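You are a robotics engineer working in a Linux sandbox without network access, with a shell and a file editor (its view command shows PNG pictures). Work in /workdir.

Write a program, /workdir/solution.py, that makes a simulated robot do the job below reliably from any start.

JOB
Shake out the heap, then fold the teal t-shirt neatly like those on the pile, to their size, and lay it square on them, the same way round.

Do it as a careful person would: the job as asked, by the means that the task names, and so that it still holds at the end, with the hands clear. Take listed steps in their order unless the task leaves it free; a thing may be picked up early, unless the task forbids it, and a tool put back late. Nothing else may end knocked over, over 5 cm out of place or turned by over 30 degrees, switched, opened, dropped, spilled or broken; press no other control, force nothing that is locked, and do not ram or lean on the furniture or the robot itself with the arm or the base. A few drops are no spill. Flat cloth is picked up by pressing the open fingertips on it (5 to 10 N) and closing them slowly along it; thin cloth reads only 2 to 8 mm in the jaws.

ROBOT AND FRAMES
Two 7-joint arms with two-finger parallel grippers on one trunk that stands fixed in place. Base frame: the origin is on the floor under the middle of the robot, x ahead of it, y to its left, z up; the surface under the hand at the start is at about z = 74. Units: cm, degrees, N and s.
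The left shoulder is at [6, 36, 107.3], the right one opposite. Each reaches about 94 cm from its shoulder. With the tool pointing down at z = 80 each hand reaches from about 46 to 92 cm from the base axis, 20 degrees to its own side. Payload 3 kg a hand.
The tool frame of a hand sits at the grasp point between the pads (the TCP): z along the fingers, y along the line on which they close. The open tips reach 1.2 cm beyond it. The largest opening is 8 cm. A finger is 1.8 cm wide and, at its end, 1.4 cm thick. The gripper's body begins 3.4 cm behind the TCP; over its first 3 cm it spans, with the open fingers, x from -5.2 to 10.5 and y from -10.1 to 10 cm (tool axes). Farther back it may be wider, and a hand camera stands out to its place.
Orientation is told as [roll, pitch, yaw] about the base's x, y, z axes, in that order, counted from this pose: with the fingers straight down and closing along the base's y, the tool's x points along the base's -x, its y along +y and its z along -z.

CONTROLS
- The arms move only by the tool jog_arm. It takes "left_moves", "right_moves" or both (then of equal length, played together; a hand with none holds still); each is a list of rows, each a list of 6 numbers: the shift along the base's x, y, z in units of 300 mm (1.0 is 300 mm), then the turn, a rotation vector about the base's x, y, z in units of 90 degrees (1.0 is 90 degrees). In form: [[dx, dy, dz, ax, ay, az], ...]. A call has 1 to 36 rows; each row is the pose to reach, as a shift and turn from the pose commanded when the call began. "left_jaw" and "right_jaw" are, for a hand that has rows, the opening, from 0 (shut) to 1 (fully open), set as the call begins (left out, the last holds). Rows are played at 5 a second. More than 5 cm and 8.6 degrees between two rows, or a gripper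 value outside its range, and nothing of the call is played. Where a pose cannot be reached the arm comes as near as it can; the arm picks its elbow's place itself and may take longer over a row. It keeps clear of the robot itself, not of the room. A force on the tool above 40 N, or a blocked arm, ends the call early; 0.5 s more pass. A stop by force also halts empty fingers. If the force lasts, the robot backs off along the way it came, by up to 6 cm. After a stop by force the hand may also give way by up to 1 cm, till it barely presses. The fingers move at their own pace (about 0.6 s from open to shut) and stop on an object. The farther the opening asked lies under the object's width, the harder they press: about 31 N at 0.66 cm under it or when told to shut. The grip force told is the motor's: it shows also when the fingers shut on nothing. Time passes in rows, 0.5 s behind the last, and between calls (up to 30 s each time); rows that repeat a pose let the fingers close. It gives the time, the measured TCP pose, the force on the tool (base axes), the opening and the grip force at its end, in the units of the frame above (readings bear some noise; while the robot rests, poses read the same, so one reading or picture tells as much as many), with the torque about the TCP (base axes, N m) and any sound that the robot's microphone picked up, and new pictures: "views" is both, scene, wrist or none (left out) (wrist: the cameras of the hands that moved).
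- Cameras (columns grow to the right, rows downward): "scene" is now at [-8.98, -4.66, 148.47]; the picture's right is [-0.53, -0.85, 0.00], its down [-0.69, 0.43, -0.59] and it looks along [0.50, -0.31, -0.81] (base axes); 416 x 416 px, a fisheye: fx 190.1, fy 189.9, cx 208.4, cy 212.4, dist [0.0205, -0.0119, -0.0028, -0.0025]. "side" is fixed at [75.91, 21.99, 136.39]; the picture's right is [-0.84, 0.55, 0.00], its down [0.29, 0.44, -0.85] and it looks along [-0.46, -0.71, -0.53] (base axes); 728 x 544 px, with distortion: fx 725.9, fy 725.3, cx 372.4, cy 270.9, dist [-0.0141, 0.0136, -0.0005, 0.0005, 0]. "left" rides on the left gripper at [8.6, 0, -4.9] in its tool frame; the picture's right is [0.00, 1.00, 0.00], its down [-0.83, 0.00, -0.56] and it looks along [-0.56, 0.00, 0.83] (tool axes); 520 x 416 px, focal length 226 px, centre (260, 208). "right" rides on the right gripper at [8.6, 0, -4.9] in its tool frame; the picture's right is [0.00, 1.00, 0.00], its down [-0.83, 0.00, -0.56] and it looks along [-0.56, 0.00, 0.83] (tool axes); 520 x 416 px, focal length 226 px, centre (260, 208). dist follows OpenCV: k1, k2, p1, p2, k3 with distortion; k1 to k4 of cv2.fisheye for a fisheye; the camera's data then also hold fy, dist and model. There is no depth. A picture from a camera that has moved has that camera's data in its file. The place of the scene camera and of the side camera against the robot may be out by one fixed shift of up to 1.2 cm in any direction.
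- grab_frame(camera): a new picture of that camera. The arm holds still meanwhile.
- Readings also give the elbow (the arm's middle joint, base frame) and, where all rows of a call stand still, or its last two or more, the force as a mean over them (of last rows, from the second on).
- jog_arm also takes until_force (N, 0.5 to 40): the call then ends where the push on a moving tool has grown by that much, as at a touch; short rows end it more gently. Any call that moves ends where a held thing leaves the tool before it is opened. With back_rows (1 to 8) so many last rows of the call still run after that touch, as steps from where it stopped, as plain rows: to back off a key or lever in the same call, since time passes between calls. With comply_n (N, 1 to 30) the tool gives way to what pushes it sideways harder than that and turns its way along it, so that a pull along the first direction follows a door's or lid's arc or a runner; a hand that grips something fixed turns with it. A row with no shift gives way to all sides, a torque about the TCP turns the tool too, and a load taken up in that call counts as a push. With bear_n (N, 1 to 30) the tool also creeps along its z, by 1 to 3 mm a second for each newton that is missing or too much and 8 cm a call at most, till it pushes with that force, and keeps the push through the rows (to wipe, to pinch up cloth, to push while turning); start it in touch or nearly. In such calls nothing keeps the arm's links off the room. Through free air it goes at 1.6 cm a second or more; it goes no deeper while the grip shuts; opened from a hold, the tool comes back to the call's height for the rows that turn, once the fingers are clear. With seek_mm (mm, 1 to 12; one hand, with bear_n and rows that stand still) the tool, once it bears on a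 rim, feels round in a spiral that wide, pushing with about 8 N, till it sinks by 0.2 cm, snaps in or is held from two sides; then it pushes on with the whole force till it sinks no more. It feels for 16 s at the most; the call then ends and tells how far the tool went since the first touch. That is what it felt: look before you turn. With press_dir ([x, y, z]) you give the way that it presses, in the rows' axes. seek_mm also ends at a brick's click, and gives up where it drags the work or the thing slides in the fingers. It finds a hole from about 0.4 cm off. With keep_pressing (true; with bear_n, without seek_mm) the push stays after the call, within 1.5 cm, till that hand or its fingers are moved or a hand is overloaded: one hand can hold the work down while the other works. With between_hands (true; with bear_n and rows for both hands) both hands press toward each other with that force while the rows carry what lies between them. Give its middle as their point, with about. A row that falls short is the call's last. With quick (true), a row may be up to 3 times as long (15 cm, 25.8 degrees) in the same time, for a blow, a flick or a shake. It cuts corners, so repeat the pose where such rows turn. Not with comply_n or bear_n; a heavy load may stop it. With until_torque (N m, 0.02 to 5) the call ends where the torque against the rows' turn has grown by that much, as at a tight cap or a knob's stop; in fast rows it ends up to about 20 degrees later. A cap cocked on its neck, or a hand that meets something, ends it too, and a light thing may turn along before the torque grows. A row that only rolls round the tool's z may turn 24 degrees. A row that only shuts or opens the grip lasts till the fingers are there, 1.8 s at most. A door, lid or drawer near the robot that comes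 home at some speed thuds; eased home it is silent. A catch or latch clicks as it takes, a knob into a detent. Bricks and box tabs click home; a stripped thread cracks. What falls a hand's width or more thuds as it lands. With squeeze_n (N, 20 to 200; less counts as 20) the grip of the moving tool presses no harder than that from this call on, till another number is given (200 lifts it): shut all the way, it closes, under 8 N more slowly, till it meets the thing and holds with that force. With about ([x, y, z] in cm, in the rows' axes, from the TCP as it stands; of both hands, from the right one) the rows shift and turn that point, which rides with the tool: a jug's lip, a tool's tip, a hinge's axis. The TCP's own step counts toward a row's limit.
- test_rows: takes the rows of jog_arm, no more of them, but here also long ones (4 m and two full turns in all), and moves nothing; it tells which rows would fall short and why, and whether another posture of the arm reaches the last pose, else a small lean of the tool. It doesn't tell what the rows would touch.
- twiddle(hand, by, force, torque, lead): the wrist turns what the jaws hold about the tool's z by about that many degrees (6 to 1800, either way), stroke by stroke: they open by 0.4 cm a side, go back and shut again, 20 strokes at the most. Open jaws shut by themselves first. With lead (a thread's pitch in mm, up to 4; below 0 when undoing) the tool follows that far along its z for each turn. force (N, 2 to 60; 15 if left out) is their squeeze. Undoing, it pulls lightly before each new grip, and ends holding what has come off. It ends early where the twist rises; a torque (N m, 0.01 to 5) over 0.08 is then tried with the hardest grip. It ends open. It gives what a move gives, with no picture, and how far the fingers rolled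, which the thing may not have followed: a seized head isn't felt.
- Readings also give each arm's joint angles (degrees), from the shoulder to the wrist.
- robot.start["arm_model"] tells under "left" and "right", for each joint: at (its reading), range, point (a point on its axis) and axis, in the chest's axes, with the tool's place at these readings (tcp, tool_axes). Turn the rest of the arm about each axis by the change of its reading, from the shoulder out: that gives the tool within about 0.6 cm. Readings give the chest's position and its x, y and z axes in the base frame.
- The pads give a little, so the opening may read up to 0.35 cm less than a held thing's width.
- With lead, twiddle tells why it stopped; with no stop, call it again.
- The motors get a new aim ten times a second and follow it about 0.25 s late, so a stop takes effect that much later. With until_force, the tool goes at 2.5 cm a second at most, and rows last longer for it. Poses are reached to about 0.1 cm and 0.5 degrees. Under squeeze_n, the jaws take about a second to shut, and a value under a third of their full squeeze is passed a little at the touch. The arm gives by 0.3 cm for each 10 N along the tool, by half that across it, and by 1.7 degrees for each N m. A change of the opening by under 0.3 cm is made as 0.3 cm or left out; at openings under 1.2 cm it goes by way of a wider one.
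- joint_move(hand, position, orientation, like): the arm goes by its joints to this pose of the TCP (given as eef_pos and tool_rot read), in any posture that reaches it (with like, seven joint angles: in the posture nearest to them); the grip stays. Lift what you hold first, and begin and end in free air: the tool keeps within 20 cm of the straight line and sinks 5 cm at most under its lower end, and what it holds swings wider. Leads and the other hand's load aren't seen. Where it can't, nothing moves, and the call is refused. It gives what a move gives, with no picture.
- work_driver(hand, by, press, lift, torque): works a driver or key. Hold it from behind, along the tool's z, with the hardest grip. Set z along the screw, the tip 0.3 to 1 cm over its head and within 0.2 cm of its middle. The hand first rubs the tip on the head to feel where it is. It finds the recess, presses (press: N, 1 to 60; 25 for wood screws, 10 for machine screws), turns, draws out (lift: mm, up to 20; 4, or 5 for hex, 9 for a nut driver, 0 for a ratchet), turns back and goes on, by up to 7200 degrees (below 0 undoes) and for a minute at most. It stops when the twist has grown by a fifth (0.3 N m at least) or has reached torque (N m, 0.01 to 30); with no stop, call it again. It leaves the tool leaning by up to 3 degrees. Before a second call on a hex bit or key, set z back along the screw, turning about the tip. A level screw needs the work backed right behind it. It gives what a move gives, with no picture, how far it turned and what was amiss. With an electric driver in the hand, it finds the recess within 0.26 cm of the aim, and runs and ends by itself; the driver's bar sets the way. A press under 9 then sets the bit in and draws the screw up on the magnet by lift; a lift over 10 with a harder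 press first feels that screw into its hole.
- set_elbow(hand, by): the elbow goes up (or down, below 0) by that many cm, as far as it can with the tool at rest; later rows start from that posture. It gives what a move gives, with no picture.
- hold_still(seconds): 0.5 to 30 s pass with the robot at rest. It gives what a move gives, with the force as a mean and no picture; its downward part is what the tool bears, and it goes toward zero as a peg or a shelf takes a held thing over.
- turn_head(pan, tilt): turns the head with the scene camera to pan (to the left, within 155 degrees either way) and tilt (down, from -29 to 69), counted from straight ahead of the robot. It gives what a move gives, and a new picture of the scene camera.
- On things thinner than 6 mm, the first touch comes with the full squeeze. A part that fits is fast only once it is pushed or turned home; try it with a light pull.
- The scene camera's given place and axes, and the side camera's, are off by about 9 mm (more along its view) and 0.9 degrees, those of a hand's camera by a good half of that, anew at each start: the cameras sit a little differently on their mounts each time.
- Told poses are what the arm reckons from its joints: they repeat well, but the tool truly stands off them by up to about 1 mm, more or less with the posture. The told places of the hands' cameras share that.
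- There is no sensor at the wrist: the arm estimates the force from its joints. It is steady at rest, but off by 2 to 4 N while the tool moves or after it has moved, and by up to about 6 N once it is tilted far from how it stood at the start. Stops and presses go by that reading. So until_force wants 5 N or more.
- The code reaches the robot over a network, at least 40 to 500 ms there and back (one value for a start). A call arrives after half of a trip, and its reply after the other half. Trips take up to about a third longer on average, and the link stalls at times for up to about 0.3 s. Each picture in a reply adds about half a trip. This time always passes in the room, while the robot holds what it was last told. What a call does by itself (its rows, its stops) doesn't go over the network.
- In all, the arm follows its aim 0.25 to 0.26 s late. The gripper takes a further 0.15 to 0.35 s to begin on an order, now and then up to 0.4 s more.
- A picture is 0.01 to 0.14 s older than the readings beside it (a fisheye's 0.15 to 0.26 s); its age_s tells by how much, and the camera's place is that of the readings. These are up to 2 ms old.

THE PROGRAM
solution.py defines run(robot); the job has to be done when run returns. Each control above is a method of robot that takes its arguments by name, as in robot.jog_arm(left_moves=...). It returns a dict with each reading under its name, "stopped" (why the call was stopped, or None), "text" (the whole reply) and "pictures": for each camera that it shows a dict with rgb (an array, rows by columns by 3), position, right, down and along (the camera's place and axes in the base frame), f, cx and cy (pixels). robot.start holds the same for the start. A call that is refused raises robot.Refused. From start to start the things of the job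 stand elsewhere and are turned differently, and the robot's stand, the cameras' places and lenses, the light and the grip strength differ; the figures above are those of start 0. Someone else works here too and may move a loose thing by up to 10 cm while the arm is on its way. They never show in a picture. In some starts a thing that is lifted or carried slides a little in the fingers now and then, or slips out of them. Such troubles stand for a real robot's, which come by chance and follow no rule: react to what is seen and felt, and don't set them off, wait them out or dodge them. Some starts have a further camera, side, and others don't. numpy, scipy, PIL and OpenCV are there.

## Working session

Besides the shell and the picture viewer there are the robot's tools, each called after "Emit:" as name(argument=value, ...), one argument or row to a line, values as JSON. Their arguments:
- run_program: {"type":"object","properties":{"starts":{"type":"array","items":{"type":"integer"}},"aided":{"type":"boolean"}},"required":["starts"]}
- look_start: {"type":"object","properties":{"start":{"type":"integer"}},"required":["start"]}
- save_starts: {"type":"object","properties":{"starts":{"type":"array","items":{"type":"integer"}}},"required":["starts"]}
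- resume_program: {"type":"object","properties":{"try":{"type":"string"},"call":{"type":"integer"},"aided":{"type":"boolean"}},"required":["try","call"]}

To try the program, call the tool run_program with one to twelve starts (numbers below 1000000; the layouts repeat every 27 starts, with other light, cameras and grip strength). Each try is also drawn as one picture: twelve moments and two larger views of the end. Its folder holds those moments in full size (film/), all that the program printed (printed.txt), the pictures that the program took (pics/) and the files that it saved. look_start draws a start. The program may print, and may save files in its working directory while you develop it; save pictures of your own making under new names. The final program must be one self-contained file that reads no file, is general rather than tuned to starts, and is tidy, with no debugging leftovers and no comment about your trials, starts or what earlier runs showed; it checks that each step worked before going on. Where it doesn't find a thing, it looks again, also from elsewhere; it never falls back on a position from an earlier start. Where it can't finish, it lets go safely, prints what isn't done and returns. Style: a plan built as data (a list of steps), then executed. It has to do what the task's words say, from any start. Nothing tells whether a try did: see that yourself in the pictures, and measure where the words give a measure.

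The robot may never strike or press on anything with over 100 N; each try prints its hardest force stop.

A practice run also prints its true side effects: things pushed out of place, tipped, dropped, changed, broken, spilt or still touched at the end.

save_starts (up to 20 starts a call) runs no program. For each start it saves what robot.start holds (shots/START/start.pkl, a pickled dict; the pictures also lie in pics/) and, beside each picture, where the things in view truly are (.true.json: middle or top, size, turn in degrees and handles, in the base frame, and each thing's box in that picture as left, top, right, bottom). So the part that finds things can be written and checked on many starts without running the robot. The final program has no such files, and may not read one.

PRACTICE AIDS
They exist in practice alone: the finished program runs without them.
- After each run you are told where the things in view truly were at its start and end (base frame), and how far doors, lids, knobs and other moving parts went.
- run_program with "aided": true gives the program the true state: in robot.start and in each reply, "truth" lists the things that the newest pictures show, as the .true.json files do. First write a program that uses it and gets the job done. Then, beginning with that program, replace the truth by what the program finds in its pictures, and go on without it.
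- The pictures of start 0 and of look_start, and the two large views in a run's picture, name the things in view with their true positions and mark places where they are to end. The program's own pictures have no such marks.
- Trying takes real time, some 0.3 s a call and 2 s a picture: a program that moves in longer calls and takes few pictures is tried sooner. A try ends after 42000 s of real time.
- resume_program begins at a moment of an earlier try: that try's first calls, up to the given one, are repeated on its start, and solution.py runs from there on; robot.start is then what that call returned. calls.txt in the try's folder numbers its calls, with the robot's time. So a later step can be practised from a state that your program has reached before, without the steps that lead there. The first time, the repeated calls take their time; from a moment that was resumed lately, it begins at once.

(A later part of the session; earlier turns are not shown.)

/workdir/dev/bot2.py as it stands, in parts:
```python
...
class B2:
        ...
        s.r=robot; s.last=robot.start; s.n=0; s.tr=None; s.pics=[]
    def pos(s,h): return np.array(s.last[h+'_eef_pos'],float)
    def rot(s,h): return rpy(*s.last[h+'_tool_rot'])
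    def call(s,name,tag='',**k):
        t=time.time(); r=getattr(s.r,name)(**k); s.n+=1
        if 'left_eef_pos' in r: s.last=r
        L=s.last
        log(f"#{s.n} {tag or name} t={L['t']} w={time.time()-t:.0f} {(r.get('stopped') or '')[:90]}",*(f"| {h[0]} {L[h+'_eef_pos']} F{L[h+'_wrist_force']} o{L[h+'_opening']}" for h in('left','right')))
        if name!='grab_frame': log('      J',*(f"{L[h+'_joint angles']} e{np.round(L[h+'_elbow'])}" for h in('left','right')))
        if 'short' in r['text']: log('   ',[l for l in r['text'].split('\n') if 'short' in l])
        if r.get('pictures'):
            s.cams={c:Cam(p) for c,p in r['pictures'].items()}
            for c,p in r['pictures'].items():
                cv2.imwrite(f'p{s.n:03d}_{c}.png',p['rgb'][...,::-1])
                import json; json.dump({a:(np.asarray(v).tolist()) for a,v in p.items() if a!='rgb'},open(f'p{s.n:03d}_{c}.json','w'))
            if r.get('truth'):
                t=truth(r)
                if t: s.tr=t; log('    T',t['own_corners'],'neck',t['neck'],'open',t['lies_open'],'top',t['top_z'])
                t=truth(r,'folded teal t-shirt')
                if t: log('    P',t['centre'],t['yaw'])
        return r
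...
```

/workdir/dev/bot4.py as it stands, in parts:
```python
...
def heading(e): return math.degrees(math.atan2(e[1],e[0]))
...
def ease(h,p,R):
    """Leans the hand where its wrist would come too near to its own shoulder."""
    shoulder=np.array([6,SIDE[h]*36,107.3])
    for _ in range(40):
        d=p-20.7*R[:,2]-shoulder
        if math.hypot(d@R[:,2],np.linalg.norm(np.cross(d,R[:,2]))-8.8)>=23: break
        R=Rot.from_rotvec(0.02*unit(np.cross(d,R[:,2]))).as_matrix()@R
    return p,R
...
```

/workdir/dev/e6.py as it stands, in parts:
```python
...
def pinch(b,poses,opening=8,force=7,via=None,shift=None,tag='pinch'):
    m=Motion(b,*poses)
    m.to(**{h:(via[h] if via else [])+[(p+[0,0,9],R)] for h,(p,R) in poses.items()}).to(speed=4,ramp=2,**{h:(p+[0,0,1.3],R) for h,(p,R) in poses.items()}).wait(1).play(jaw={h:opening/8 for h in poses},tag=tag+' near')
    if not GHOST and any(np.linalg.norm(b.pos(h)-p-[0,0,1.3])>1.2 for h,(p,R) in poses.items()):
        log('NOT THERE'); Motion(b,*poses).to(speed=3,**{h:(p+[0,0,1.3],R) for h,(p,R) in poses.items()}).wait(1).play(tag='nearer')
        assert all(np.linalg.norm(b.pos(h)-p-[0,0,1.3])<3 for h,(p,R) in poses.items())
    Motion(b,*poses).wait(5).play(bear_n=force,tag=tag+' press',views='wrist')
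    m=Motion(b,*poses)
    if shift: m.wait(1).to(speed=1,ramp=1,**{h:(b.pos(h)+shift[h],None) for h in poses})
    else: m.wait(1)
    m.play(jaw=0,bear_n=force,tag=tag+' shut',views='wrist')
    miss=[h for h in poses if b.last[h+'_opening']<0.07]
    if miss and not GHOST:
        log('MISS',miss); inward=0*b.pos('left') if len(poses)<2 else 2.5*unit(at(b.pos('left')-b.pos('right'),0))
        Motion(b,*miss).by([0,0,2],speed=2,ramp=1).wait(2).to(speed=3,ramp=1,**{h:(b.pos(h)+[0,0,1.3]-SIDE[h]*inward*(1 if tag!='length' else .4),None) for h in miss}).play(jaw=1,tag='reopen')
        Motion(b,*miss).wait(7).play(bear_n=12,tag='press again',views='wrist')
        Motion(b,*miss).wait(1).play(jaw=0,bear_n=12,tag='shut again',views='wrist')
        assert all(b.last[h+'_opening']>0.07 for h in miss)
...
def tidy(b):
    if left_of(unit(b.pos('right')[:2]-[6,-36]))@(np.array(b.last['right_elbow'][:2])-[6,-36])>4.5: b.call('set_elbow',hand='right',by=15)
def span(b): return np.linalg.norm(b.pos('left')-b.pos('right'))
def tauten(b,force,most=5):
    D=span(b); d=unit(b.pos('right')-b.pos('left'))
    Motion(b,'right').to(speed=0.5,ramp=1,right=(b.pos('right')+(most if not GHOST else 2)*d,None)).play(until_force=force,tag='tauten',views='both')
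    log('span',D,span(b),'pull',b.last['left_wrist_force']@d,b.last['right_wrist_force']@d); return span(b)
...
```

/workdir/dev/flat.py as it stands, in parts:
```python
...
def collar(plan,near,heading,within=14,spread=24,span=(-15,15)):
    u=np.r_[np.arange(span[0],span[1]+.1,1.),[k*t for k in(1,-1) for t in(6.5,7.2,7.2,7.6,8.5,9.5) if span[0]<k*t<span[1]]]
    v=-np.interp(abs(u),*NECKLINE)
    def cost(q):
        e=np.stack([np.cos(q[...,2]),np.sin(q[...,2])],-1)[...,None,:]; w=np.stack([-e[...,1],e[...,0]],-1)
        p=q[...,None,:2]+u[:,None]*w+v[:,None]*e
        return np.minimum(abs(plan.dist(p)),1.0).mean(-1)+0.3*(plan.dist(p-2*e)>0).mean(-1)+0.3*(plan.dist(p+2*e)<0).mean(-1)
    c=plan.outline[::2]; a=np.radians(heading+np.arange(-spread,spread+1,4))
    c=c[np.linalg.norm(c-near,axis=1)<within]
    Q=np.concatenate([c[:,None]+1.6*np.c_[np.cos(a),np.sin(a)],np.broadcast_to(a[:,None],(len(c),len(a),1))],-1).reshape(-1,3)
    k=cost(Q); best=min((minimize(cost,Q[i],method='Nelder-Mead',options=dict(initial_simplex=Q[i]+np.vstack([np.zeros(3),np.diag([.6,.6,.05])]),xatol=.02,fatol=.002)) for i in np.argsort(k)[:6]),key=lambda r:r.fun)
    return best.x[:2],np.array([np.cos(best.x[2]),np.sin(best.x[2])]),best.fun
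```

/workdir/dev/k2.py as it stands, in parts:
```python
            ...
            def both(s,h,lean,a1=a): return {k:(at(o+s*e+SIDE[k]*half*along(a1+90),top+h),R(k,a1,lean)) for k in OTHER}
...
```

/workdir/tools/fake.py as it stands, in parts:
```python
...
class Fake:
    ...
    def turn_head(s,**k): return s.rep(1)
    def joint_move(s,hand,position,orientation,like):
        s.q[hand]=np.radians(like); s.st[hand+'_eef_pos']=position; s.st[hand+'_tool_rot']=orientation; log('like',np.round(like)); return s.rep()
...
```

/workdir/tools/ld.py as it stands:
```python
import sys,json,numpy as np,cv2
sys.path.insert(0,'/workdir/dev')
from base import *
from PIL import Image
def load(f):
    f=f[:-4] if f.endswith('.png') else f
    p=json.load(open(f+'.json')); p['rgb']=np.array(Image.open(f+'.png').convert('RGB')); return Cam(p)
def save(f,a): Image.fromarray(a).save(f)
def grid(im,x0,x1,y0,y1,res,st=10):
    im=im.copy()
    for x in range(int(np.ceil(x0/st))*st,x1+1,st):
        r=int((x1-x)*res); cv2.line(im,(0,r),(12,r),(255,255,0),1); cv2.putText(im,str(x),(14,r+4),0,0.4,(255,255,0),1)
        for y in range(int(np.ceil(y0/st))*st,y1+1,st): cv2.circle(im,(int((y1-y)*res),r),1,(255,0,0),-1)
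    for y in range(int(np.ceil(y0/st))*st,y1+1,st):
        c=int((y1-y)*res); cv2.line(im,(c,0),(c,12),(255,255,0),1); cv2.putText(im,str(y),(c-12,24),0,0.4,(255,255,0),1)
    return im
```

```bash
cd /workdir; cat > dev/main.py <<'EOF'
"""Shakes out a heaped t-shirt, folds it like those on the pile and lays it on them.

The right hand lifts the shirt by a tip and the left hand catches its lowest corner. Held so,
it is shaken and laid down, which bares a shoulder. Held by that shoulder and the hem, it is
spread face up. Pinched along one fold line and laid down in a U, it has both sides folded
under. Pinched across its middle, it hangs doubled and is laid on the pile, collar first.

Units are cm, degrees and N, in the robot's base frame. "Near" and "far" are seen from the robot.
"""
import math
import time
from collections import namedtuple

import cv2
import numpy as np
from scipy import ndimage
from scipy.optimize import minimize
from scipy.signal import find_peaks
from scipy.spatial.transform import Rotation, Slerp

# The robot.
HANDS = ("left", "right")
SIDE = {"left": 1, "right": -1}
SHOULDER = {"left": np.array([6, 36, 107.3]), "right": np.array([6, -36, 107.3])}
FINGERTIP = 1.2                 # how far the tips reach beyond the TCP
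CLOTH_IN_JAWS = (0.07, 2.0)     # openings that mean a hold on cloth
TUCK = 2.4                      # cloth that a pinch gathers on either side of its ridge
CALM = 5.5                      # rows of one swing of the hanging shirt

# The workplace.
TABLE = 74.05
TABLE_NEAR_EDGE = 20
PILE_TOP = TABLE + 3.75
HANG_AXIS = np.array([42.0, -28.0])     # both hands reach this vertical, one high and one low
CATCH_HEIGHT = 91

# The shirt's pattern. Its top edge is given as distances from the middle and drops below the
# collar's two points.
TOP_EDGE = np.array([[0, 3, 5, 7.2, 9, 12, 14, 17, 21, 24, 28, 32, 35.6],
                     [1.75, 1.45, 0.85, 0.2, 1.6, 2.9, 3.8, 5.15, 6.9, 8.5, 11, 13.3, 15.9]])
CUFF_END = (-23.0, 31.8)
HALF_BODY = 23.7
BODY_LENGTH = 65.0
COLLAR_TO_CORNER = (62, 72)

# The handling.
SHOULDER_HOLD = (-8.0, 18.0)    # where the shirt is held for spreading, in the collar's frame
SPREAD_HEADING = -78
STRIP_HEADING = -68
FOLD_ALLOWANCE = 0.45           # cloth that goes into the bend of a side fold
HEM_TAPER = 2.0                 # the hem is folded narrower, to stay hidden below
CROSS_HOLD = 8.0                # half the distance of the pinches of the cross fold
CROSS_LEAN = 15                 # the hands lean apart, to come so close
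MAX_RESTARTS = 7
MAX_SECONDS = 24000


class Setback(Exception):
    """A step did not work out."""


# ---------------------------------------------------------------- geometry

TOOL_DOWN = np.diag([-1.0, 1.0, -1.0])


def unit(vector):
    return np.asarray(vector, float) / np.linalg.norm(vector)


def at(place, height):
    return np.array([place[0], place[1], height], float)


def along(degrees):
    return np.array([math.cos(math.radians(degrees)), math.sin(math.radians(degrees))])


def heading_of(vector):
    return math.degrees(math.atan2(vector[1], vector[0]))


def distance(a, b):
    return float(np.linalg.norm(np.subtract(a, b)))


def aim(azimuth, tilt, spin=0):
    """Fingers down, then tilted towards an azimuth and spun about their own axis."""
    return Rotation.from_euler("ZYZ", [azimuth, -tilt, spin], degrees=True).as_matrix() @ TOOL_DOWN


def grip(yaw, azimuth=0, tilt=0):
    """Fingers down and closing across the yaw, then tilted towards an azimuth."""
    return aim(azimuth, tilt, yaw - azimuth)


def tilted(rotation, azimuth, tilt):
    return Rotation.from_rotvec(at(along(azimuth - 90), 0) * math.radians(tilt)).as_matrix() @ rotation


def turn_between(start, end):
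    return Rotation.from_matrix(end @ start.T).as_rotvec(degrees=True)


class Frame:
    """A place and a heading on the table; its coordinates count ahead and to the left."""

    def __init__(self, origin, heading):
        self.origin, self.heading = np.array(origin, float), heading
        self.axes = np.array([along(heading), along(heading + 90)])
        self.ahead, self.left = self.axes

    def point(self, ahead, left):
        return self.origin + ahead * self.ahead + left * self.left

    def local(self, points):
        return (np.asarray(points) - self.origin) @ self.axes.T


class Pile(Frame):
    """The folded shirts: their middle, the heading of their collars and their size."""

    def __init__(self, origin, heading, width, length):
        super().__init__(origin, heading)
        self.width, self.length = width, length

    def hides(self, points):
        """Which points of a top view from the right may show the pile."""
        ahead, left = np.moveaxis(self.local(points), -1, 0)
        return (abs(ahead) < self.length / 2 + 6) & (left > -self.width / 2 - 2)


# ---------------------------------------------------------------- seeing

class Camera:
    """A picture of a hand's camera."""

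    def __init__(self, picture):
        self.rgb = picture["rgb"]
        self.position = np.array(picture["position"], float)
        self.axes = np.array([picture["right"], picture["down"], picture["along"]], float)
        self.focal, self.centre = picture["f"], np.array([picture["cx"], picture["cy"]])

    def sample(self, image, points):
        """The image's values where it shows a grid of points."""
        local = (points - self.position) @ self.axes.T
        pixels = local[..., :2] / np.maximum(local[..., 2:], 1e-3) * self.focal + self.centre
        return cv2.remap(image, pixels.astype(np.float32), None, cv2.INTER_LINEAR)


def is_teal(rgb, most_red):
    red, green, blue = np.moveaxis(cv2.GaussianBlur(rgb.astype(np.float32), (0, 0), 1.0), -1, 0)
    return (red + 2 < most_red * (green + 2)) & (blue < 2.1 * green) & (blue > 0.72 * green)


def largest_part(mask, weight=1):
    labels, count = ndimage.label(mask)
    if count == 0:
        return mask
    return labels == 1 + np.argmax(ndimage.sum(mask * weight, labels, range(1, count + 1)))


class TopView:
    """The teal cloth on the table, as a map at a given height."""

    CORNER, SIZE, PER_CM = np.array([10, -125]), (92, 158), 4

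    def __init__(self, camera, height, beside=None):
        cells = np.indices([n * self.PER_CM for n in self.SIZE]).transpose(1, 2, 0)
        self.grid = self.CORNER + cells / self.PER_CM
        rgb = camera.sample(camera.rgb, np.dstack([self.grid, np.full(cells.shape[:2], height)]))
        teal = is_teal(rgb, 0.68) & (rgb[..., 1] > 22) & (self.grid[..., 0] > TABLE_NEAR_EDGE)
        self.teal = ndimage.binary_opening(teal)
        self.mask = ndimage.binary_fill_holes(self.teal)
        if beside is not None:
            self.mask = largest_part(self.mask & ~beside.hides(self.grid))
        self.area = self.mask.sum() / self.PER_CM ** 2
        self.field = (ndimage.distance_transform_edt(~self.mask)
                      - ndimage.distance_transform_edt(self.mask)) / self.PER_CM
        self.outline = self.grid[self.mask & ~ndimage.binary_erosion(self.mask)]

    def read(self, layer, points):
        cells = np.moveaxis((np.asarray(points) - self.CORNER) * self.PER_CM, -1, 0)
        return ndimage.map_coordinates(layer, cells, order=1, mode="nearest")

    def outside(self, points):
        """How far points lie outside the cloth; below zero on it."""
        return self.read(self.field, points)

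    def edge(self, start, direction):
        """How far the cloth goes on from a point of it, or None."""
        steps = np.arange(0, 30, 0.1)
        off = self.outside(start + steps[:, None] * direction) > 0
        return steps[off.argmax()] if off.any() and not off[0] else None

    def shows_print(self, collar):
        chest = np.mgrid[-28:-12:0.5, -9:9:0.5].reshape(2, -1).T @ collar.axes + collar.origin
        return self.read((self.mask & ~self.teal).astype(float), chest).mean() > 0.08


class Shape:
    """A stretch of outline, with the cloth to its left, that can be fitted to a top view."""

    def __init__(self, corners, spacing=0.7):
        corners = np.array(corners, float)
        run = np.r_[0, np.cumsum(np.linalg.norm(np.diff(corners, axis=0), axis=1))]
        marks = np.arange(0, run[-1], spacing)
        self.points = np.stack([np.interp(marks, run, column) for column in corners.T], -1)
        tangent = np.gradient(ndimage.uniform_filter1d(self.points, 5, axis=0, mode="nearest"), axis=0)
        self.outward = tangent[:, ::-1] * [1, -1] / np.linalg.norm(tangent, axis=1)[:, None]

    def keep(self, chosen):
        self.points, self.outward = self.points[chosen], self.outward[chosen]

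    def misfit(self, view, poses):
        """From 0 for a perfect match to above 1, for poses given as x, y and heading."""
        poses = np.asarray(poses, float)
        cos, sin = np.cos(np.radians(poses[..., 2])), np.sin(np.radians(poses[..., 2]))
        axes = np.stack([np.stack([cos, sin], -1), np.stack([-sin, cos], -1)], -2)
        points, outward = self.points @ axes + poses[..., None, :2], self.outward @ axes
        return (np.minimum(abs(view.outside(points)), 1)
                + 0.3 * (view.outside(points - 2 * outward) > 0)
                + 0.3 * (view.outside(points + 2 * outward) < 0)).mean(-1)

    def fit(self, view, places, headings, worst):
        """The best frame near any of the places and headings, or None if it fits too badly."""
        if len(places) == 0:
            return None
        poses = np.array([(*place, heading) for place in places for heading in headings])
        misfits = np.concatenate([self.misfit(view, poses[i:i + 2000]) for i in range(0, len(poses), 2000)])
        simplex = np.vstack([np.zeros(3), np.diag([0.6, 0.6, 3])])
        best = min((minimize(lambda pose: self.misfit(view, pose), poses[i], method="Nelder-Mead",
                             options=dict(initial_simplex=poses[i] + simplex, xatol=0.03, fatol=0.002))
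                    for i in np.argsort(misfits)[:5]), key=lambda result: result.fun)
        return Frame(best.x[:2], (best.x[2] + 180) % 360 - 180) if best.fun < worst else None


def top_edge(right, left):
    """The shirt's top edge between two distances to the left of the collar's middle."""
    marks = np.r_[-TOP_EDGE[0][:0:-1], TOP_EDGE[0]]
    marks = np.r_[right, marks[(marks > right) & (marks < left)], left]
    return np.stack([-np.interp(abs(marks), *TOP_EDGE), marks], -1)


def folded_shape(width, length):
    collar = top_edge(-width / 2, width / 2) + [length / 2, 0]
    return Shape([*collar, (-length / 2, width / 2), (-length / 2, -width / 2), collar[0]], 1.0)


def locate_collar(view, corners, near, radius, heading, worst):
    """The collar's frame: between its two points, heading away from the hem."""
    places = view.outline[::3] + TOP_EDGE[1][0] * along(heading)
    places = places[np.linalg.norm(places - near, axis=1) < radius]
    return Shape(corners).fit(view, places, heading + np.arange(-28, 29, 4), worst)


def locate_pile(camera):
    """Fits a folded shirt to the picture, then measures it from edge to edge."""
    view = TopView(camera, PILE_TOP - 0.5)
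    deep = view.grid[::4, ::4][view.field[::4, ::4] < -11.5]
    frame = folded_shape(27.5, 35).fit(view, deep[::1 + len(deep) // 150], np.arange(-180, 180, 6), 0.6)
    if frame is None:
        return None

    def reach(direction, starts):
        found = [view.edge(frame.point(*start), direction) for start in starts]
        found = [value for value in found if value is not None]
        return np.median(found) if found else np.nan

    sides = [(ahead, 0) for ahead in range(-14, 13, 2)]
    left, right = reach(frame.left, sides), reach(-frame.left, sides)
    fold = reach(-frame.ahead, [(0, left) for left in range(-10, 11, 2)])
    neck = reach(frame.ahead, [(0, left) for left in (-1, 0, 1)]) + TOP_EDGE[1][0]
    if np.isnan(left + right + fold + neck):
        return None
    return Pile(frame.point((neck - fold) / 2, (left - right) / 2), frame.heading, left + right, neck + fold)


def locate_covered_pile(camera, pile, strip):
    """The pile, from the parts of its outline that show beside the strip."""
    view, shape = TopView(camera, PILE_TOP - 1), folded_shape(pile.width, pile.length)
    shape.keep(abs(strip.local(shape.points @ pile.axes + pile.origin)[:, 1]) > pile.width / 2 + 2.5)
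    places = pile.origin + np.mgrid[-11:12, -11:12].reshape(2, -1).T
    frame = shape.fit(view, places, pile.heading + np.array([-4, 0, 4]), 0.5)
    moved = frame is not None and shape.misfit(view, [*pile.origin, pile.heading]) > 0.95
    return Pile(frame.origin, frame.heading, pile.width, pile.length) if moved else pile


def locate_tips(view, pile):
    """Where the cloth sticks out, farthest first, as frames on it that head outwards."""
    if view.area < 100:
        return []
    middle = view.grid[view.mask].mean(0)
    outline = view.outline[pile.local(view.outline)[:, 1] < -pile.width / 2 - 5]
    outline = outline[(np.linalg.norm(outline - SHOULDER["right"][:2], axis=1) < 78) & (outline[:, 0] > 25)]
    tips = []
    while len(outline) and len(tips) < 3:
        tip = outline[np.linalg.norm(outline - middle, axis=1).argmax()]
        root = view.grid[view.mask & (np.linalg.norm(view.grid - tip, axis=-1) < 5)].mean(0)
        tips.append(Frame(root, heading_of(tip - root)))
        outline = outline[np.linalg.norm(outline - tip, axis=1) > 12]
    return tips


def locate_hem_corner(view):
    """The near corner of the spread shirt's hem, heading along the body; None if it isn't square."""
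    if view.area < 1200:
        return None
    body = Frame((0, 0), SPREAD_HEADING)
    corner = view.outline[np.argmax(view.outline @ (-body.ahead - body.left))]
    spokes = view.outline - corner

    def spoke(length, direction):
        ring = spokes[abs(np.linalg.norm(spokes, axis=1) - length) < 0.3]
        return heading_of(ring[np.argmax(ring @ direction)]) if len(ring) else np.nan

    hem, seam = spoke(10, body.left - body.ahead), spoke(12, body.ahead - body.left)
    return Frame(corner, hem - 90) if 72 < hem - seam < 112 and abs(seam - SPREAD_HEADING) < 35 else None


def hanging_tips(camera):
    """Rays to the downward tips of the cloth that hangs about the hang axis."""
    reach = distance(HANG_AXIS, camera.position[:2])
    forward = at(unit(HANG_AXIS - camera.position[:2]), 0)
    across, up = np.meshgrid(np.arange(-24, 24, 0.2), np.arange(-0.2 * reach, reach, 0.2))
    rays = reach * forward + across[..., None] * np.cross([0, 0, 1], forward) + up[..., None] * [0, 0, 1]
    mask = camera.sample(is_teal(camera.rgb, 0.4).astype(np.float32), camera.position + rays) > 0.5
    mask = ndimage.binary_opening(ndimage.binary_closing(mask, iterations=2), iterations=2)
    mask = largest_part(mask, up > 0.25 * reach)
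    if mask.sum() < 500:
        return []
    lowest = np.where(mask.any(0), mask.argmax(0), len(mask))
    tips = []
    for column in find_peaks(-ndimage.gaussian_filter1d(lowest.astype(float), 2), prominence=7)[0]:
        row = min(lowest[max(column - 3, 0):column + 4].min(), len(mask) - 1)
        labels = ndimage.label(mask[row:row + 10])[0]
        if labels[:, column].any():
            middle = np.nonzero(labels == labels[:, column].max())[1].mean()
            tips.append(unit(rays[row, round(middle)]))
    return tips


def locate_lowest_tip(first, second):
    """The lowest tip of the hanging cloth, from two pictures; None if they show none."""
    rays = hanging_tips(second)
    if not rays:
        return None
    ray = min(rays, key=lambda tip: tip[2])
    axis = distance(HANG_AXIS, second.position[:2]) / np.linalg.norm(ray[:2])
    gap, reach = 2.5, axis - 5
    for other in hanging_tips(first):
        lengths = np.linalg.lstsq(np.c_[ray, -other], first.position - second.position, rcond=None)[0]
        apart = distance(second.position + lengths[0] * ray, first.position + lengths[1] * other)
        if apart < gap and abs(lengths[0] - axis) < 14:
            gap, reach = apart, lengths[0]
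    return second.position + reach * ray


# ---------------------------------------------------------------- moving

class Arms:
    """The robot, with its latest readings and pictures."""

    def __init__(self, robot):
        self.robot, self.readings, self.cameras = robot, robot.start, {}

    def call(self, control, **arguments):
        self.readings = getattr(self.robot, control)(**arguments)
        pictures = self.readings.get("pictures") or {}
        self.cameras = {hand: Camera(pictures[hand]) for hand in HANDS if hand in pictures}

    def position(self, hand):
        return np.array(self.readings[hand + "_eef_pos"], float)

    def pose(self, hand):
        turn = Rotation.from_euler("xyz", self.readings[hand + "_tool_rot"], degrees=True)
        return self.position(hand), turn.as_matrix() @ TOOL_DOWN

    def holds(self, hand):
        return CLOTH_IN_JAWS[0] < self.readings[hand + "_opening"] < CLOTH_IN_JAWS[1]

    def span(self):
        return distance(self.position("left"), self.position("right"))

    def clear_elbow(self):
        """Raises the right elbow if it has swung over towards the left arm."""
        base = SHOULDER["right"][:2]
        arm = Frame(base, heading_of(self.position("right")[:2] - base))
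        if arm.local(self.readings["right_elbow"][:2])[1] > 4.5:
            self.call("set_elbow", hand="right", by=15)

    def unwind(self, hand, position, tilt):
        """Takes an empty hand to a place by its joints, into the posture that it began in."""
        try:
            self.call("joint_move", hand=hand, position=list(map(float, position)), orientation=[0, tilt, 0],
                      like=list(self.robot.start[hand + "_joint angles"]))
        except self.robot.Refused as refusal:
            print(f"The {hand} arm keeps its posture: {refusal}")

    def jog(self, rows, jaw, options):
        """Plays poses for one or both hands in one call."""
        arguments = dict(options)
        for hand, poses in rows.items():
            position, rotation = self.pose(hand)
            arguments[hand + "_moves"] = [[*map(float, (place - position) / 30),
                                           *map(float, turn_between(rotation, turn) / 90)]
                                          for place, turn in poses]
            if max(map(step_between, [(position, rotation)] + poses, poses)) > 4.9:
                arguments["quick"] = True
            if jaw is not None:
                arguments[hand + "_jaw"] = jaw
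        self.call("jog_arm", **arguments)

    def follow(self, rows, jaw, options):
        """Plays poses, goes on where a row fell short, and checks that no hold was lost."""
        holding = [hand for hand in rows if self.holds(hand) and jaw is None]
        by_feel = "bear_n" in options or "until_force" in options
        shortfalls = 0
        while True:
            count = len(next(iter(rows.values())))
            played = min(count, 36)
            self.jog({hand: poses[:played] for hand, poses in rows.items()}, jaw, options)
            if any(not self.holds(hand) for hand in holding):
                raise Setback("the shirt slipped out of the fingers")
            if by_feel:
                return
            if self.readings.get("stopped"):
                raise Setback(f"the arm was stopped ({self.readings['stopped']})")
            off = np.max([[step_between(self.pose(hand), pose) for pose in poses[:played]]
                          for hand, poses in rows.items()], axis=0)
            if off[-1] < 2.5 and played == count:
                return
            if off[-1] >= 2.5:
                shortfalls += 1
                if shortfalls > 3:
                    raise Setback("an arm cannot reach where it should go")
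                self.clear_elbow()
                played = min(int(off.argmin()) + 1, count - 1)
            rest = Motion(self, *rows).to(speed=8, ramp=1, **{hand: poses[played] for hand, poses in rows.items()})
            rows = {hand: rest.poses[hand][1:] + poses[played + 1:] for hand, poses in rows.items()}


def step_between(start, end, degrees_per_cm=1.72):
    """The length of a step between two poses, be it a shift or a turn."""
    return max(distance(start[0], end[0]), np.linalg.norm(turn_between(start[1], end[1])) / degrees_per_cm)


def eased(hand, position, rotation):
    """Leans the hand where its wrist would come too near to its own shoulder."""
    for _ in range(40):
        fingers = rotation[:, 2]
        wrist = position - 20.7 * fingers - SHOULDER[hand]
        axis = np.cross(wrist, fingers)
        if math.hypot(wrist @ fingers, np.linalg.norm(axis) - 8.8) >= 23:
            break
        rotation = Rotation.from_rotvec(0.02 * unit(axis)).as_matrix() @ rotation
    return position, rotation


class Motion:
    """A chain of poses, one a row, for one hand or both."""

    def __init__(self, arms, *hands):
        self.arms = arms
        self.poses = {hand: [arms.pose(hand)] for hand in hands or HANDS}

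    def to(self, speed=11, ramp=2.5, **targets):
        """Goes through one pose or a list of them for each hand; a rotation of None is kept.

        The speed is in cm a row. It builds up and dies down over `ramp` rows, which leaves
        hanging cloth at rest if that is the time of one swing.
        """
        targets = {hand: way if isinstance(way, list) else [way] for hand, way in targets.items()}
        legs = max(map(len, targets.values()))
        ways = {}
        for hand, poses in self.poses.items():
            way = ways[hand] = [poses[-1]]
            for position, rotation in targets.get(hand, []):
                way.append((np.array(position, float), way[-1][1] if rotation is None else rotation))
            way += [way[-1]] * (legs + 1 - len(way))
        lengths = [max(1e-3, *(step_between(way[i], way[i + 1], 2 if speed > 4.8 else 1.7) for way in ways.values()))
                   for i in range(legs)]
        run = np.r_[0, np.cumsum(lengths)]
        count = math.ceil(run[-1] / speed)
        window = np.clip(ramp - np.arange(math.ceil(ramp)), 0, 1) / ramp
        marks = np.clip(np.arange(1, count + len(window))[:, None] - np.arange(len(window)), 0, count)
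        marks = marks / count * run[-1]
        for hand, way in ways.items():
            positions = [np.interp(marks, run, column) @ window for column in np.transpose([p for p, _ in way])]
            rotations = Slerp(run, Rotation.from_matrix([r for _, r in way]))(np.minimum(marks @ window, run[-1]))
            self.poses[hand] += zip(np.transpose(positions), rotations.as_matrix())
        return self

    def through(self, *stations, **pace):
        """Goes through stations that each give a pose for every hand."""
        return self.to(**{hand: [station[hand] for station in stations] for hand in self.poses}, **pace)

    def rise(self, height, **pace):
        return self.to(**{hand: (poses[-1][0] + [0, 0, height], None) for hand, poses in self.poses.items()}, **pace)

    def back(self, length, **pace):
        """Draws the fingers back along themselves."""
        return self.to(**{hand: (poses[-1][0] - length * poses[-1][1][:, 2], None)
                          for hand, poses in self.poses.items()}, **pace)

    def shake(self, height):
        for poses in self.poses.values():
            position, rotation = poses[-1]
            poses += [(position + [0, 0, height], rotation), (position, rotation)] * 2
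        return self

    def wait(self, rows):
        for poses in self.poses.values():
            poses += [poses[-1]] * rows
        return self

    def play(self, jaw=None, **options):
        rows = {hand: [eased(hand, *pose) for pose in poses[1:]] for hand, poses in self.poses.items()}
        self.arms.follow(rows, jaw, options)


# ---------------------------------------------------------------- handling cloth

LOOK_TILT = 15
LOOK_DOWN = aim(0, -LOOK_TILT)
LEFT_PARKED = ([40, 24, 116], LOOK_DOWN)


def pinch(arms, poses, via=None, inward=0.0):
    """Pinches up flat cloth with each hand at its pose, which is given on the cloth's surface.

    A hand that comes up empty tries again, harder and nearer to the other hand by `inward`.
    """
    def above(height, hands):
        return {hand: (poses[hand][0] + [0, 0, FINGERTIP + height], poses[hand][1]) for hand in hands}

    hands = list(poses)
    stations = ([via] if via else []) + [above(9, hands)]
    Motion(arms, *hands).through(*stations).through(above(1.1, hands), speed=4, ramp=2).wait(1).play(jaw=1)
    for force in (8, 11, 12):
        Motion(arms, *hands).wait(8).play(bear_n=force)
        Motion(arms, *hands).wait(1).play(jaw=0, bear_n=force)
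        hands = [hand for hand in poses if not arms.holds(hand)]
        if not hands:
            return
        if inward:
            between = unit(poses["left"][0] - poses["right"][0])
            poses = {hand: (place - SIDE[hand] * inward * between, turn) for hand, (place, turn) in poses.items()}
        Motion(arms, *hands).rise(2, speed=2, ramp=1).wait(2).through(above(1.1, hands), speed=3, ramp=1).play(jaw=1)
    raise Setback("the fingers did not get hold of the cloth")


def tauten(arms, most, force):
    """Draws the hands apart till the cloth between them is taut, and gives their distance."""
    if most > 0.5:
        goal = arms.position("right") + most * unit(arms.position("right") - arms.position("left"))
        Motion(arms, "right").to(speed=0.5, ramp=1, right=(goal, None)).play(until_force=force)
    return arms.span()


def let_go(arms, *hands, back):
    """Opens the hands a little and draws them out of the cloth."""
    return Motion(arms, *hands).wait(3).back(back, speed=4 if back < 6 else 11)


def look_down(arms, motion, **places):
    """Ends a motion with the hands' cameras above some places, and takes their pictures."""
    motion.to(**{hand: (place, LOOK_DOWN) for hand, place in places.items()}).wait(1).play(jaw=0.45, views="wrist")
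    return arms.cameras


def search(arms, hand, places, locate, camera=None):
    """Looks for something in a picture at hand, then from each of the places; None if in vain."""
    found = locate(camera) if camera else None
    for place in places:
        if found:
            break
        found = locate(look_down(arms, Motion(arms, hand), **{hand: place})[hand])
    return found


def hang_pose(height):
    azimuth, tilt = np.interp(height, [145, 166], [70, 80]), np.interp(height, [112, 145, 166], [0, 55, 80])
    return at(HANG_AXIS, height), grip(np.interp(height, [112, 145], [80, azimuth]), azimuth, tilt)


def watch_pose(azimuth):
    """Where the left hand looks at the lower end of the hanging shirt."""
    return at(HANG_AXIS - 27 * along(azimuth), 100), aim(azimuth, 60)


def hand_over(job):
    """Passes what the left hand holds to the right hand, by way of the top of the pile."""
    arms, spot = job.arms, job.pile.point(-3, -2)
    if arms.position("right")[1] > -60:
        look_down(arms, Motion(arms, "right").rise(8), right=[48, -68, 122])
    slanted = aim(-70, 40)
    height = min(arms.position("left")[2], 125)
    Motion(arms, "left").to(speed=7, left=[([40, -34, height], slanted), ([40, -34, 92], None),
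                                           (at(spot, 86), None), (at(spot, PILE_TOP + 2.5), None)]).play()
    let_go(arms, "left", back=7).to(left=LEFT_PARKED).play(jaw=0.45)
    trail = heading_of(spot - [40, -40])
    pinch(arms, {"right": (at(spot - 2.5 * along(trail), PILE_TOP + 0.3), grip(trail))})


def pick_up(job):
    """Pinches the shirt where it sticks out most; if it lies wholly on the pile, there."""
    arms, pile = job.arms, job.pile
    Motion(arms, "left").to(left=LEFT_PARKED).play(jaw=1)
    tips = search(arms, "right", [[54, -50, 122], [50, -78, 130], [48, -40, 134]],
                  lambda camera: locate_tips(TopView(camera, TABLE + 0.7, pile), pile))
    if tips:
        tip = tips[job.missed_tips % len(tips)]
        pose = at(tip.origin, TABLE), grip((tip.heading + 30) % 180 - 30)
    elif job.near_pile:
        pose = at(pile.point(9, -9), PILE_TOP + 1), grip(pile.heading + 90)
    else:
        raise Setback("the shirt is nowhere to be seen")
    try:
        pinch(arms, {"right": pose})
    except Setback:
        job.missed_tips += 1
        raise


def lay_sideways(job, span):
    """Hangs the shirt by one side, shakes it and lays it down, moving away from the robot.

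    The hands begin at a hem corner (left) and a shoulder (right), `span` apart on the cloth.
    This turns over a shirt that was taken by its near side.
    """
    arms, pile = job.arms, job.pile
    beside_pile = pile.point((46 - pile.origin[0]) / pile.ahead[0], 0)[1] - pile.width / 2 - 8
    body = Frame([34, beside_pile], SPREAD_HEADING)
    hem, side = 2 * HALF_BODY - 4.4, HALF_BODY + SHOULDER_HOLD[1] - TUCK

    def station(out_left, out_right, up_left=0, up_right=0, shift=0, lean=20):
        left, right = hem - out_left + up_left, side - out_right + up_right
        run = math.sqrt(span ** 2 - (left - right) ** 2 - (out_left - out_right) ** 2)
        return {"left": (at(body.point(2.5 - shift, out_left), TABLE + left), aim(-75, 55, 65)),
                "right": (at(body.point(2.5 + run - shift, out_right), TABLE + right),
                          grip(body.heading + 10, -35, lean))}

    lifted = {"left": ([40, -24, 106], aim(-70, 48, 32)), "right": ([56, -68, 102], grip(-55))}
    Motion(arms).through(lifted, station(9, -2, 23, 14, 6, 30)).shake(9).through(station(0, -16, 19, 1), ramp=CALM).play()
    arms.clear_elbow()
    span = tauten(arms, 5, 5) - 0.3
    Motion(arms).through(station(-3, -3), station(26, 26, lean=25), station(28, 32, lean=28), speed=4, ramp=3).play()
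    cameras = look_down(arms, let_go(arms, back=7), left=at(pile.origin + [-4, 4], 117), right=[52, -62, 130])
    job.pile = locate_pile(cameras["left"]) or pile
    arms.clear_elbow()
    return cameras["right"]


def leaning_for_reach(place, yaw):
    """The left hand's pose on the table, leaning outwards where the arm is nearly stretched."""
    lean = np.interp(distance(place, SHOULDER["left"][:2]), [77, 85], [0, 20])
    return at(place, TABLE + 0.9 * math.sin(math.radians(lean))), grip(yaw, SPREAD_HEADING, lean)


# ---------------------------------------------------------------- the steps

class Job:
    """What is known so far."""

    def __init__(self, robot):
        self.arms = Arms(robot)
        self.pile = self.collar = self.corner = self.strip = None
        self.missed_tips = 0
        self.near_pile = False


def find_pile(job):
    arms = job.arms
    cameras = look_down(arms, Motion(arms).rise(4), left=[46, -3, 120], right=[52, -52, 124])
    job.pile = search(arms, "left", [[44, 8, 130], [54, -12, 124]], locate_pile, cameras["left"])
    job.pile = job.pile or locate_pile(cameras["right"])
    if job.pile is None:
        raise Setback("the pile is nowhere to be seen")


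def hang_up(job):
    """Gets the shirt hanging from the right hand alone, whichever hand holds it now."""
    arms = job.arms
    if arms.holds("right"):
        let_go(arms, "left", back=8).to(left=LEFT_PARKED).play(jaw=1)
    elif arms.holds("left"):
        hand_over(job)
    else:
        pick_up(job)
    lifted = arms.position("right") + [0, 0, 12]
    way = [(lifted, None)] * bool(lifted[2] < 112) + [hang_pose(height) for height in (112, 145, 166)
                                                      if height > lifted[2] - 12]
    Motion(arms, "right").to(right=way).play()
    Motion(arms, "left").to(left=[([54, 4, 110], grip(-70)), watch_pose(-138)]).play(jaw=1)


def catch_corner(job):
    """The left hand takes the lowest tip, which is a corner of the shirt."""
    arms, misses = job.arms, 0
    for _ in range(7):
        cameras = []
        for azimuth in (-138, -110):
            Motion(arms, "left").to(left=watch_pose(azimuth)).wait(1).play(jaw=1, views="wrist")
            cameras.append(arms.cameras["left"])
        if not arms.holds("right"):
            raise Setback("the shirt slipped out of the fingers")
        tip, height = locate_lowest_tip(*cameras), arms.position("right")[2]
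        excess = 18 if tip is None else tip[2] - CATCH_HEIGHT
        if excess > 7 and height > 128:
            Motion(arms, "right").to(ramp=CALM, right=hang_pose(max(height - excess, 126))).play()
        elif tip is not None:
            azimuth = np.clip(heading_of(tip - cameras[1].position), -130, -105)
            goal, forward = tip + [0, 0, 3.8 + 0.5 * misses], at(along(azimuth), 0)
            reach = Motion(arms, "left").to(ramp=2, left=(goal - 12 * forward, aim(azimuth, 85)))
            reach.to(speed=4.5, ramp=2, left=(goal + (2, 0.5, 3.5)[misses % 3] * forward, None)).play()
            Motion(arms, "left").wait(1).play(jaw=0)
            if arms.holds("left"):
                return
            misses += 1
            let_go(arms, "left", back=13).play(jaw=1)
    raise Setback("the left hand did not catch the lowest corner")


def shake_out(job):
    """Stretches the shirt between the hands, shakes it and lays it down towards the robot."""
    arms = job.arms
    span = arms.span() - 0.5
    start = (arms.position("left") + arms.position("right")) / 2
    middle = -18 - span / 2
    azimuth = heading_of(arms.pose("left")[1][:, 2])

    def swung(share):
        centre = start + (np.array([50, middle + 4, 130]) - start) * share
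        half = (span / 2 - math.sin(math.pi * share)) * np.r_[0, -along(90 - 90 * share)[0], along(90 - 90 * share)[1]]
        return {"left": (centre - half, aim(azimuth + (-80 - azimuth) * share ** 2, 85 - 40 * share)),
                "right": (centre + half, aim(80 - 80 * share, 80 - 35 * share))}

    def level(x, height):
        return {"left": ([x, middle + span / 2, height], aim(-65, 40)),
                "right": ([x, middle - span / 2, height], aim(-20, 40))}

    Motion(arms).through(*map(swung, np.linspace(0.2, 1, 5))).shake(10).through(level(66, 126), ramp=CALM).play()
    Motion(arms).through(level(36, 92), speed=4.7, ramp=4).play()
    camera = look_down(arms, let_go(arms, "right", back=8), right=[48, -66, 122])["right"]
    if span < 62:
        raise Setback("the shirt was not held by two opposite corners")
    shoulder = [*top_edge(0, TOP_EDGE[0][-1]), CUFF_END]
    job.collar = search(arms, "right", [[54, -58, 126]], camera=camera, locate=lambda picture: locate_collar(
        TopView(picture, TABLE + 0.4, job.pile), shoulder, [50, -74], 22, -46, 0.55))
    if job.collar is None:
        raise Setback("no shoulder lies flat")


def spread(job):
    """Lays the shirt out, and turns it over till it lies face up with its near side flat."""
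    arms = job.arms

    def locate_spread(camera):
        view = TopView(camera, TABLE + 0.4, job.pile)
        corner = locate_hem_corner(view)
        collar = corner and locate_collar(view, top_edge(-17, 9), corner.point(BODY_LENGTH, HALF_BODY), 22,
                                          corner.heading + 4, 0.5)
        fits = collar and COLLAR_TO_CORNER[0] < distance(collar.origin, corner.origin) < COLLAR_TO_CORNER[1]
        return (collar, corner, view.shows_print(collar)) if fits else None

    pinch(arms, {"right": (at(job.collar.point(*SHOULDER_HOLD), TABLE), grip(job.collar.heading + 12))})
    span = BODY_LENGTH + SHOULDER_HOLD[0] - 4.6
    for _ in range(3):
        found = search(arms, "right", [[58, -68, 134]], locate_spread, lay_sideways(job, span))
        if not found:
            raise Setback("the shirt does not lie flat")
        job.collar, job.corner, face_up = found
        if face_up:
            return
        pinch(arms, {"left": leaning_for_reach(job.corner.point(4.5, 4), job.corner.heading + 90),
                     "right": (at(job.collar.point(SHOULDER_HOLD[0], -SHOULDER_HOLD[1]), TABLE),
                               grip(job.collar.heading - 12))}, inward=2)
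    raise Setback("the shirt does not come to lie face up")


def fold_sides(job):
    """Folds both sides under, into a strip as wide as the pile that lies across it.

    Pinched along the near fold line, the shirt hangs with that side doubled back. The far side
    is laid down first, moving outwards, and the chest is then brought back over it.
    """
    arms, pile, collar, corner = job.arms, job.pile, job.collar, job.corner
    half = {"right": pile.width / 2 + FOLD_ALLOWANCE}
    half["left"] = half["right"] - HEM_TAPER / 2
    below_collar = np.interp(half["right"], *TOP_EDGE) + 2.7
    pinch(arms, {"left": leaning_for_reach(corner.point(2.3, HALF_BODY - half["left"]), corner.heading),
                 "right": (at(collar.point(-below_collar, -half["right"]), TABLE), grip(collar.heading))}, inward=2)

    strip = Frame(np.minimum(pile.origin + [2.7, 0], [55.5, np.inf]) + 3 * along(STRIP_HEADING), STRIP_HEADING)
    chest = {hand: 2 * half[hand] - TUCK for hand in HANDS}
    ground = (TABLE + PILE_TOP) / 2 - 0.1
    span = arms.span()

    def station(back, up, out=0.0, above=ground, lean=0, slack=0.0):
        """The hands, `back` and `up` from the far fold line, in widths of the chest."""
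        ahead = {"left": 30.8 + slack / 2 - span, "right": 30.8 - slack / 2}
        return {hand: (at(strip.point(ahead[hand], half[hand] - back * chest[hand] + out), above + up * chest[hand]),
                       tilted(grip(strip.heading), strip.heading + 90, lean)) for hand in HANDS}

    hanging = station(0, 1, out=-24, above=ground + 29)
    lifted = {hand: (at(arms.position(hand) + [6, 8, 0], 104), grip(collar.heading)) for hand in HANDS}
    halfway = {hand: (at((arms.position(hand) + hanging[hand][0]) / 2, 126), grip(strip.heading)) for hand in HANDS}
    job.near_pile = True
    Motion(arms).through(lifted, halfway, speed=9).shake(8).through(hanging, speed=8, ramp=CALM).play()
    span = tauten(arms, 1.115 * (BODY_LENGTH - below_collar - 2.3) - span, 7)
    Motion(arms).through(station(0, 1, out=5, lean=25), speed=3.5, ramp=CALM).play()
    Motion(arms).through(station(0.5, 0.72, lean=25), station(1, 0, out=0.8, above=PILE_TOP + 3.5, lean=30),
                         station(1, 0, above=PILE_TOP - 0.2, lean=30, slack=1), speed=3.5, ramp=3).wait(1).play()
    camera = look_down(arms, let_go(arms, back=5).rise(10), left=[30, 30, 115],
                       right=at(strip.origin + [-3, -14], 126))["right"]
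    arms.clear_elbow()
    job.pile = locate_covered_pile(camera, pile, strip)
    job.strip = search(arms, "right", [at(strip.origin + [4, -24], 122)],
                       lambda picture: locate_strip(picture, strip, pile), camera)
    if job.strip is None:
        raise Setback("the sides are not folded evenly")


def locate_strip(camera, planned, pile):
    """The strip's middle line, from between the collar's points; None if it is amiss."""
    view = TopView(camera, TABLE + 0.8)
    collar = locate_collar(view, top_edge(-11, 11), planned.point(35, 0), 10, planned.heading, 0.55)
    if collar is None or not view.shows_print(collar):
        return None
    end, middle = planned.local(collar.origin)
    edges = [[view.edge(planned.point(end - down, middle), side * planned.left) for down in (7, 9, 11, 13)]
             for side in (1, -1)]
    if None in edges[0] + edges[1]:
        return None
    far, near = np.median(edges, axis=1)
    if abs(far + near - pile.width) > 4 or abs(far - near) > 6:
        return None
    return Frame(planned.point(end, 0.6 * (middle + (far - near) / 2)), planned.heading)


def fold_across(job):
    """Pinches the strip across, so that it hangs doubled, and lays it on the pile, collar first.

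    The pinches lie above the weight of the side flaps, which would else swing out and widen it.
    """
    arms, pile, strip = job.arms, job.pile, job.strip
    length = pile.length - 0.4
    half = CROSS_HOLD

    def station(middle, height, heading, lean=0, apart=0):
        return {hand: (at(middle + SIDE[hand] * (half + apart) * along(heading + 90), height),
                       tilted(aim(heading - SIDE[hand] * 90, CROSS_LEAN), heading, lean)) for hand in HANDS}

    line = strip.point(-length, 0)
    pinch(arms, station(line, PILE_TOP + 0.5, strip.heading), via=station(line, 104, strip.heading, apart=6), inward=0.4)
    half = arms.span() / 2 + 0.3
    drop, end = length - 1.9, 2.75 - pile.length / 2
    start = end + drop - 0.2
    turning = [station(pile.point((start + 2) * share, 0), PILE_TOP + (drop + 4) * (0.7 + 0.3 * share),
                       strip.heading + (pile.heading - strip.heading) * share, 25 * share)
               for share in np.linspace(0, 1, 4)]
    Motion(arms).through(*turning, speed=7, ramp=5).wait(2).play()
    lean = np.interp(pile.origin[0], [43.3, 53.3], [-5, 25])
    Motion(arms).through(station(pile.point(start, 0), PILE_TOP + drop - 1, pile.heading, 25),
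                         station(pile.point(end, 0), PILE_TOP + 3.5, pile.heading, lean), speed=3, ramp=5).wait(1).play()
    clear = station(pile.point(end + 5, 0), PILE_TOP + 21, pile.heading, apart=5)
    look_down(arms, let_go(arms, back=3).through(clear), left=[36, 30, 115], right=at(pile.origin + [0, -2], 118))


def inspect(job):
    """Checks that the shirt lies face up on the pile and matches its outline."""
    pile = job.pile
    view = TopView(job.arms.cameras["right"], PILE_TOP + 1.8)
    collar = locate_collar(view, top_edge(-10, 10), pile.point(pile.length / 2, 0), 6, pile.heading, 0.7)
    if collar is None or not view.shows_print(collar):
        raise Setback("the collar and the print do not show on top")
    outline = pile.local(view.outline)
    beyond = (abs(outline) - [pile.length / 2, pile.width / 2]).max(1)
    overhang = beyond[beyond < 12].max()
    if overhang > 3.2:
        raise Setback(f"the shirt overhangs the pile by {overhang:.1f} cm")


# ---------------------------------------------------------------- the plan

Step = namedtuple("Step", "words action")

PLAN = [
    Step("find the pile", find_pile),
    Step("hang the shirt from the right hand", hang_up),
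    Step("catch its lowest corner", catch_corner),
    Step("shake it out", shake_out),
    Step("spread it face up", spread),
    Step("fold its sides under", fold_sides),
    Step("fold it across and lay it on the pile", fold_across),
    Step("check that it lies neatly", inspect),
]


def regroup(job):
    """Lifts the empty hands clear and straightens their arms, for a fresh start."""
    arms = job.arms
    for hand, place in (("left", LEFT_PARKED[0]), ("right", [48, -68, 122])):
        if not arms.holds(hand) and distance(arms.position(hand), place) > 5:
            if arms.position(hand)[2] < 100:
                Motion(arms, hand).wait(2).rise(14).play(jaw=1)
            arms.unwind(hand, place, LOOK_TILT)


def give_up(job):
    """Lowers whatever is held onto the table, lets go and lifts the hands clear."""
    arms = job.arms
    holding = [hand for hand in HANDS if arms.holds(hand)]
    low = {"left": ([44, -22, 88], aim(-70, 40)), "right": ([50, -62, 88], grip(0))}
    motions = [lambda: Motion(arms, *holding).through(low, speed=6).play()] if holding else []
    motions.append(lambda: let_go(arms, back=6).rise(12).play(jaw=1))
    for motion in motions:
        try:
            motion()
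        except (Setback, arms.robot.Refused) as trouble:
            print(f"While letting go: {trouble}")


def run(robot):
    job, began = Job(robot), time.time()
    index = restarts = 0
    troubled = False
    while index < len(PLAN):
        step = PLAN[index]
        try:
            if troubled:
                troubled = False
                regroup(job)
            step.action(job)
            index += 1
        except (Setback, robot.Refused) as trouble:
            print(f"Trying to {step.words}: {trouble}.")
            restarts += 1
            if restarts > MAX_RESTARTS or time.time() - began > MAX_SECONDS:
                give_up(job)
                print("Not done: " + "; ".join(left.words for left in PLAN[index:]) + ".")
                return
            index, troubled = min(index, 1), True
    print("The shirt lies folded on the pile.")
EOF
python -c "
exec(open('/workdir/dev/main.py').read())"; wc -l dev/main.py; cat tools/ld.py
```

```text
945 dev/main.py
import sys,json,numpy as np,cv2
sys.path.insert(0,'/workdir/dev')
from base import *
from PIL import Image
def load(f):
    f=f[:-4] if f.endswith('.png') else f
    p=json.load(open(f+'.json')); p['rgb']=np.array(Image.open(f+'.png').convert('RGB')); return Cam(p)
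def save(f,a): Image.fromarray(a).save(f)
def grid(im,x0,x1,y0,y1,res,st=10):
    im=im.copy()
    for x in range(int(np.ceil(x0/st))*st,x1+1,st):
        r=int((x1-x)*res); cv2.line(im,(0,r),(12,r),(255,255,0),1); cv2.putText(im,str(x),(14,r+4),0,0.4,(255,255,0),1)
        for y in range(int(np.ceil(y0/st))*st,y1+1,st): cv2.circle(im,(int((y1-y)*res),r),1,(255,0,0),-1)
    for y in range(int(np.ceil(y0/st))*st,y1+1,st):
        c=int((y1-y)*res); cv2.line(im,(c,0),(c,12),(255,255,0),1); cv2.putText(im,str(y),(c-12,24),0,0.4,(255,255,0),1)
    return im
```

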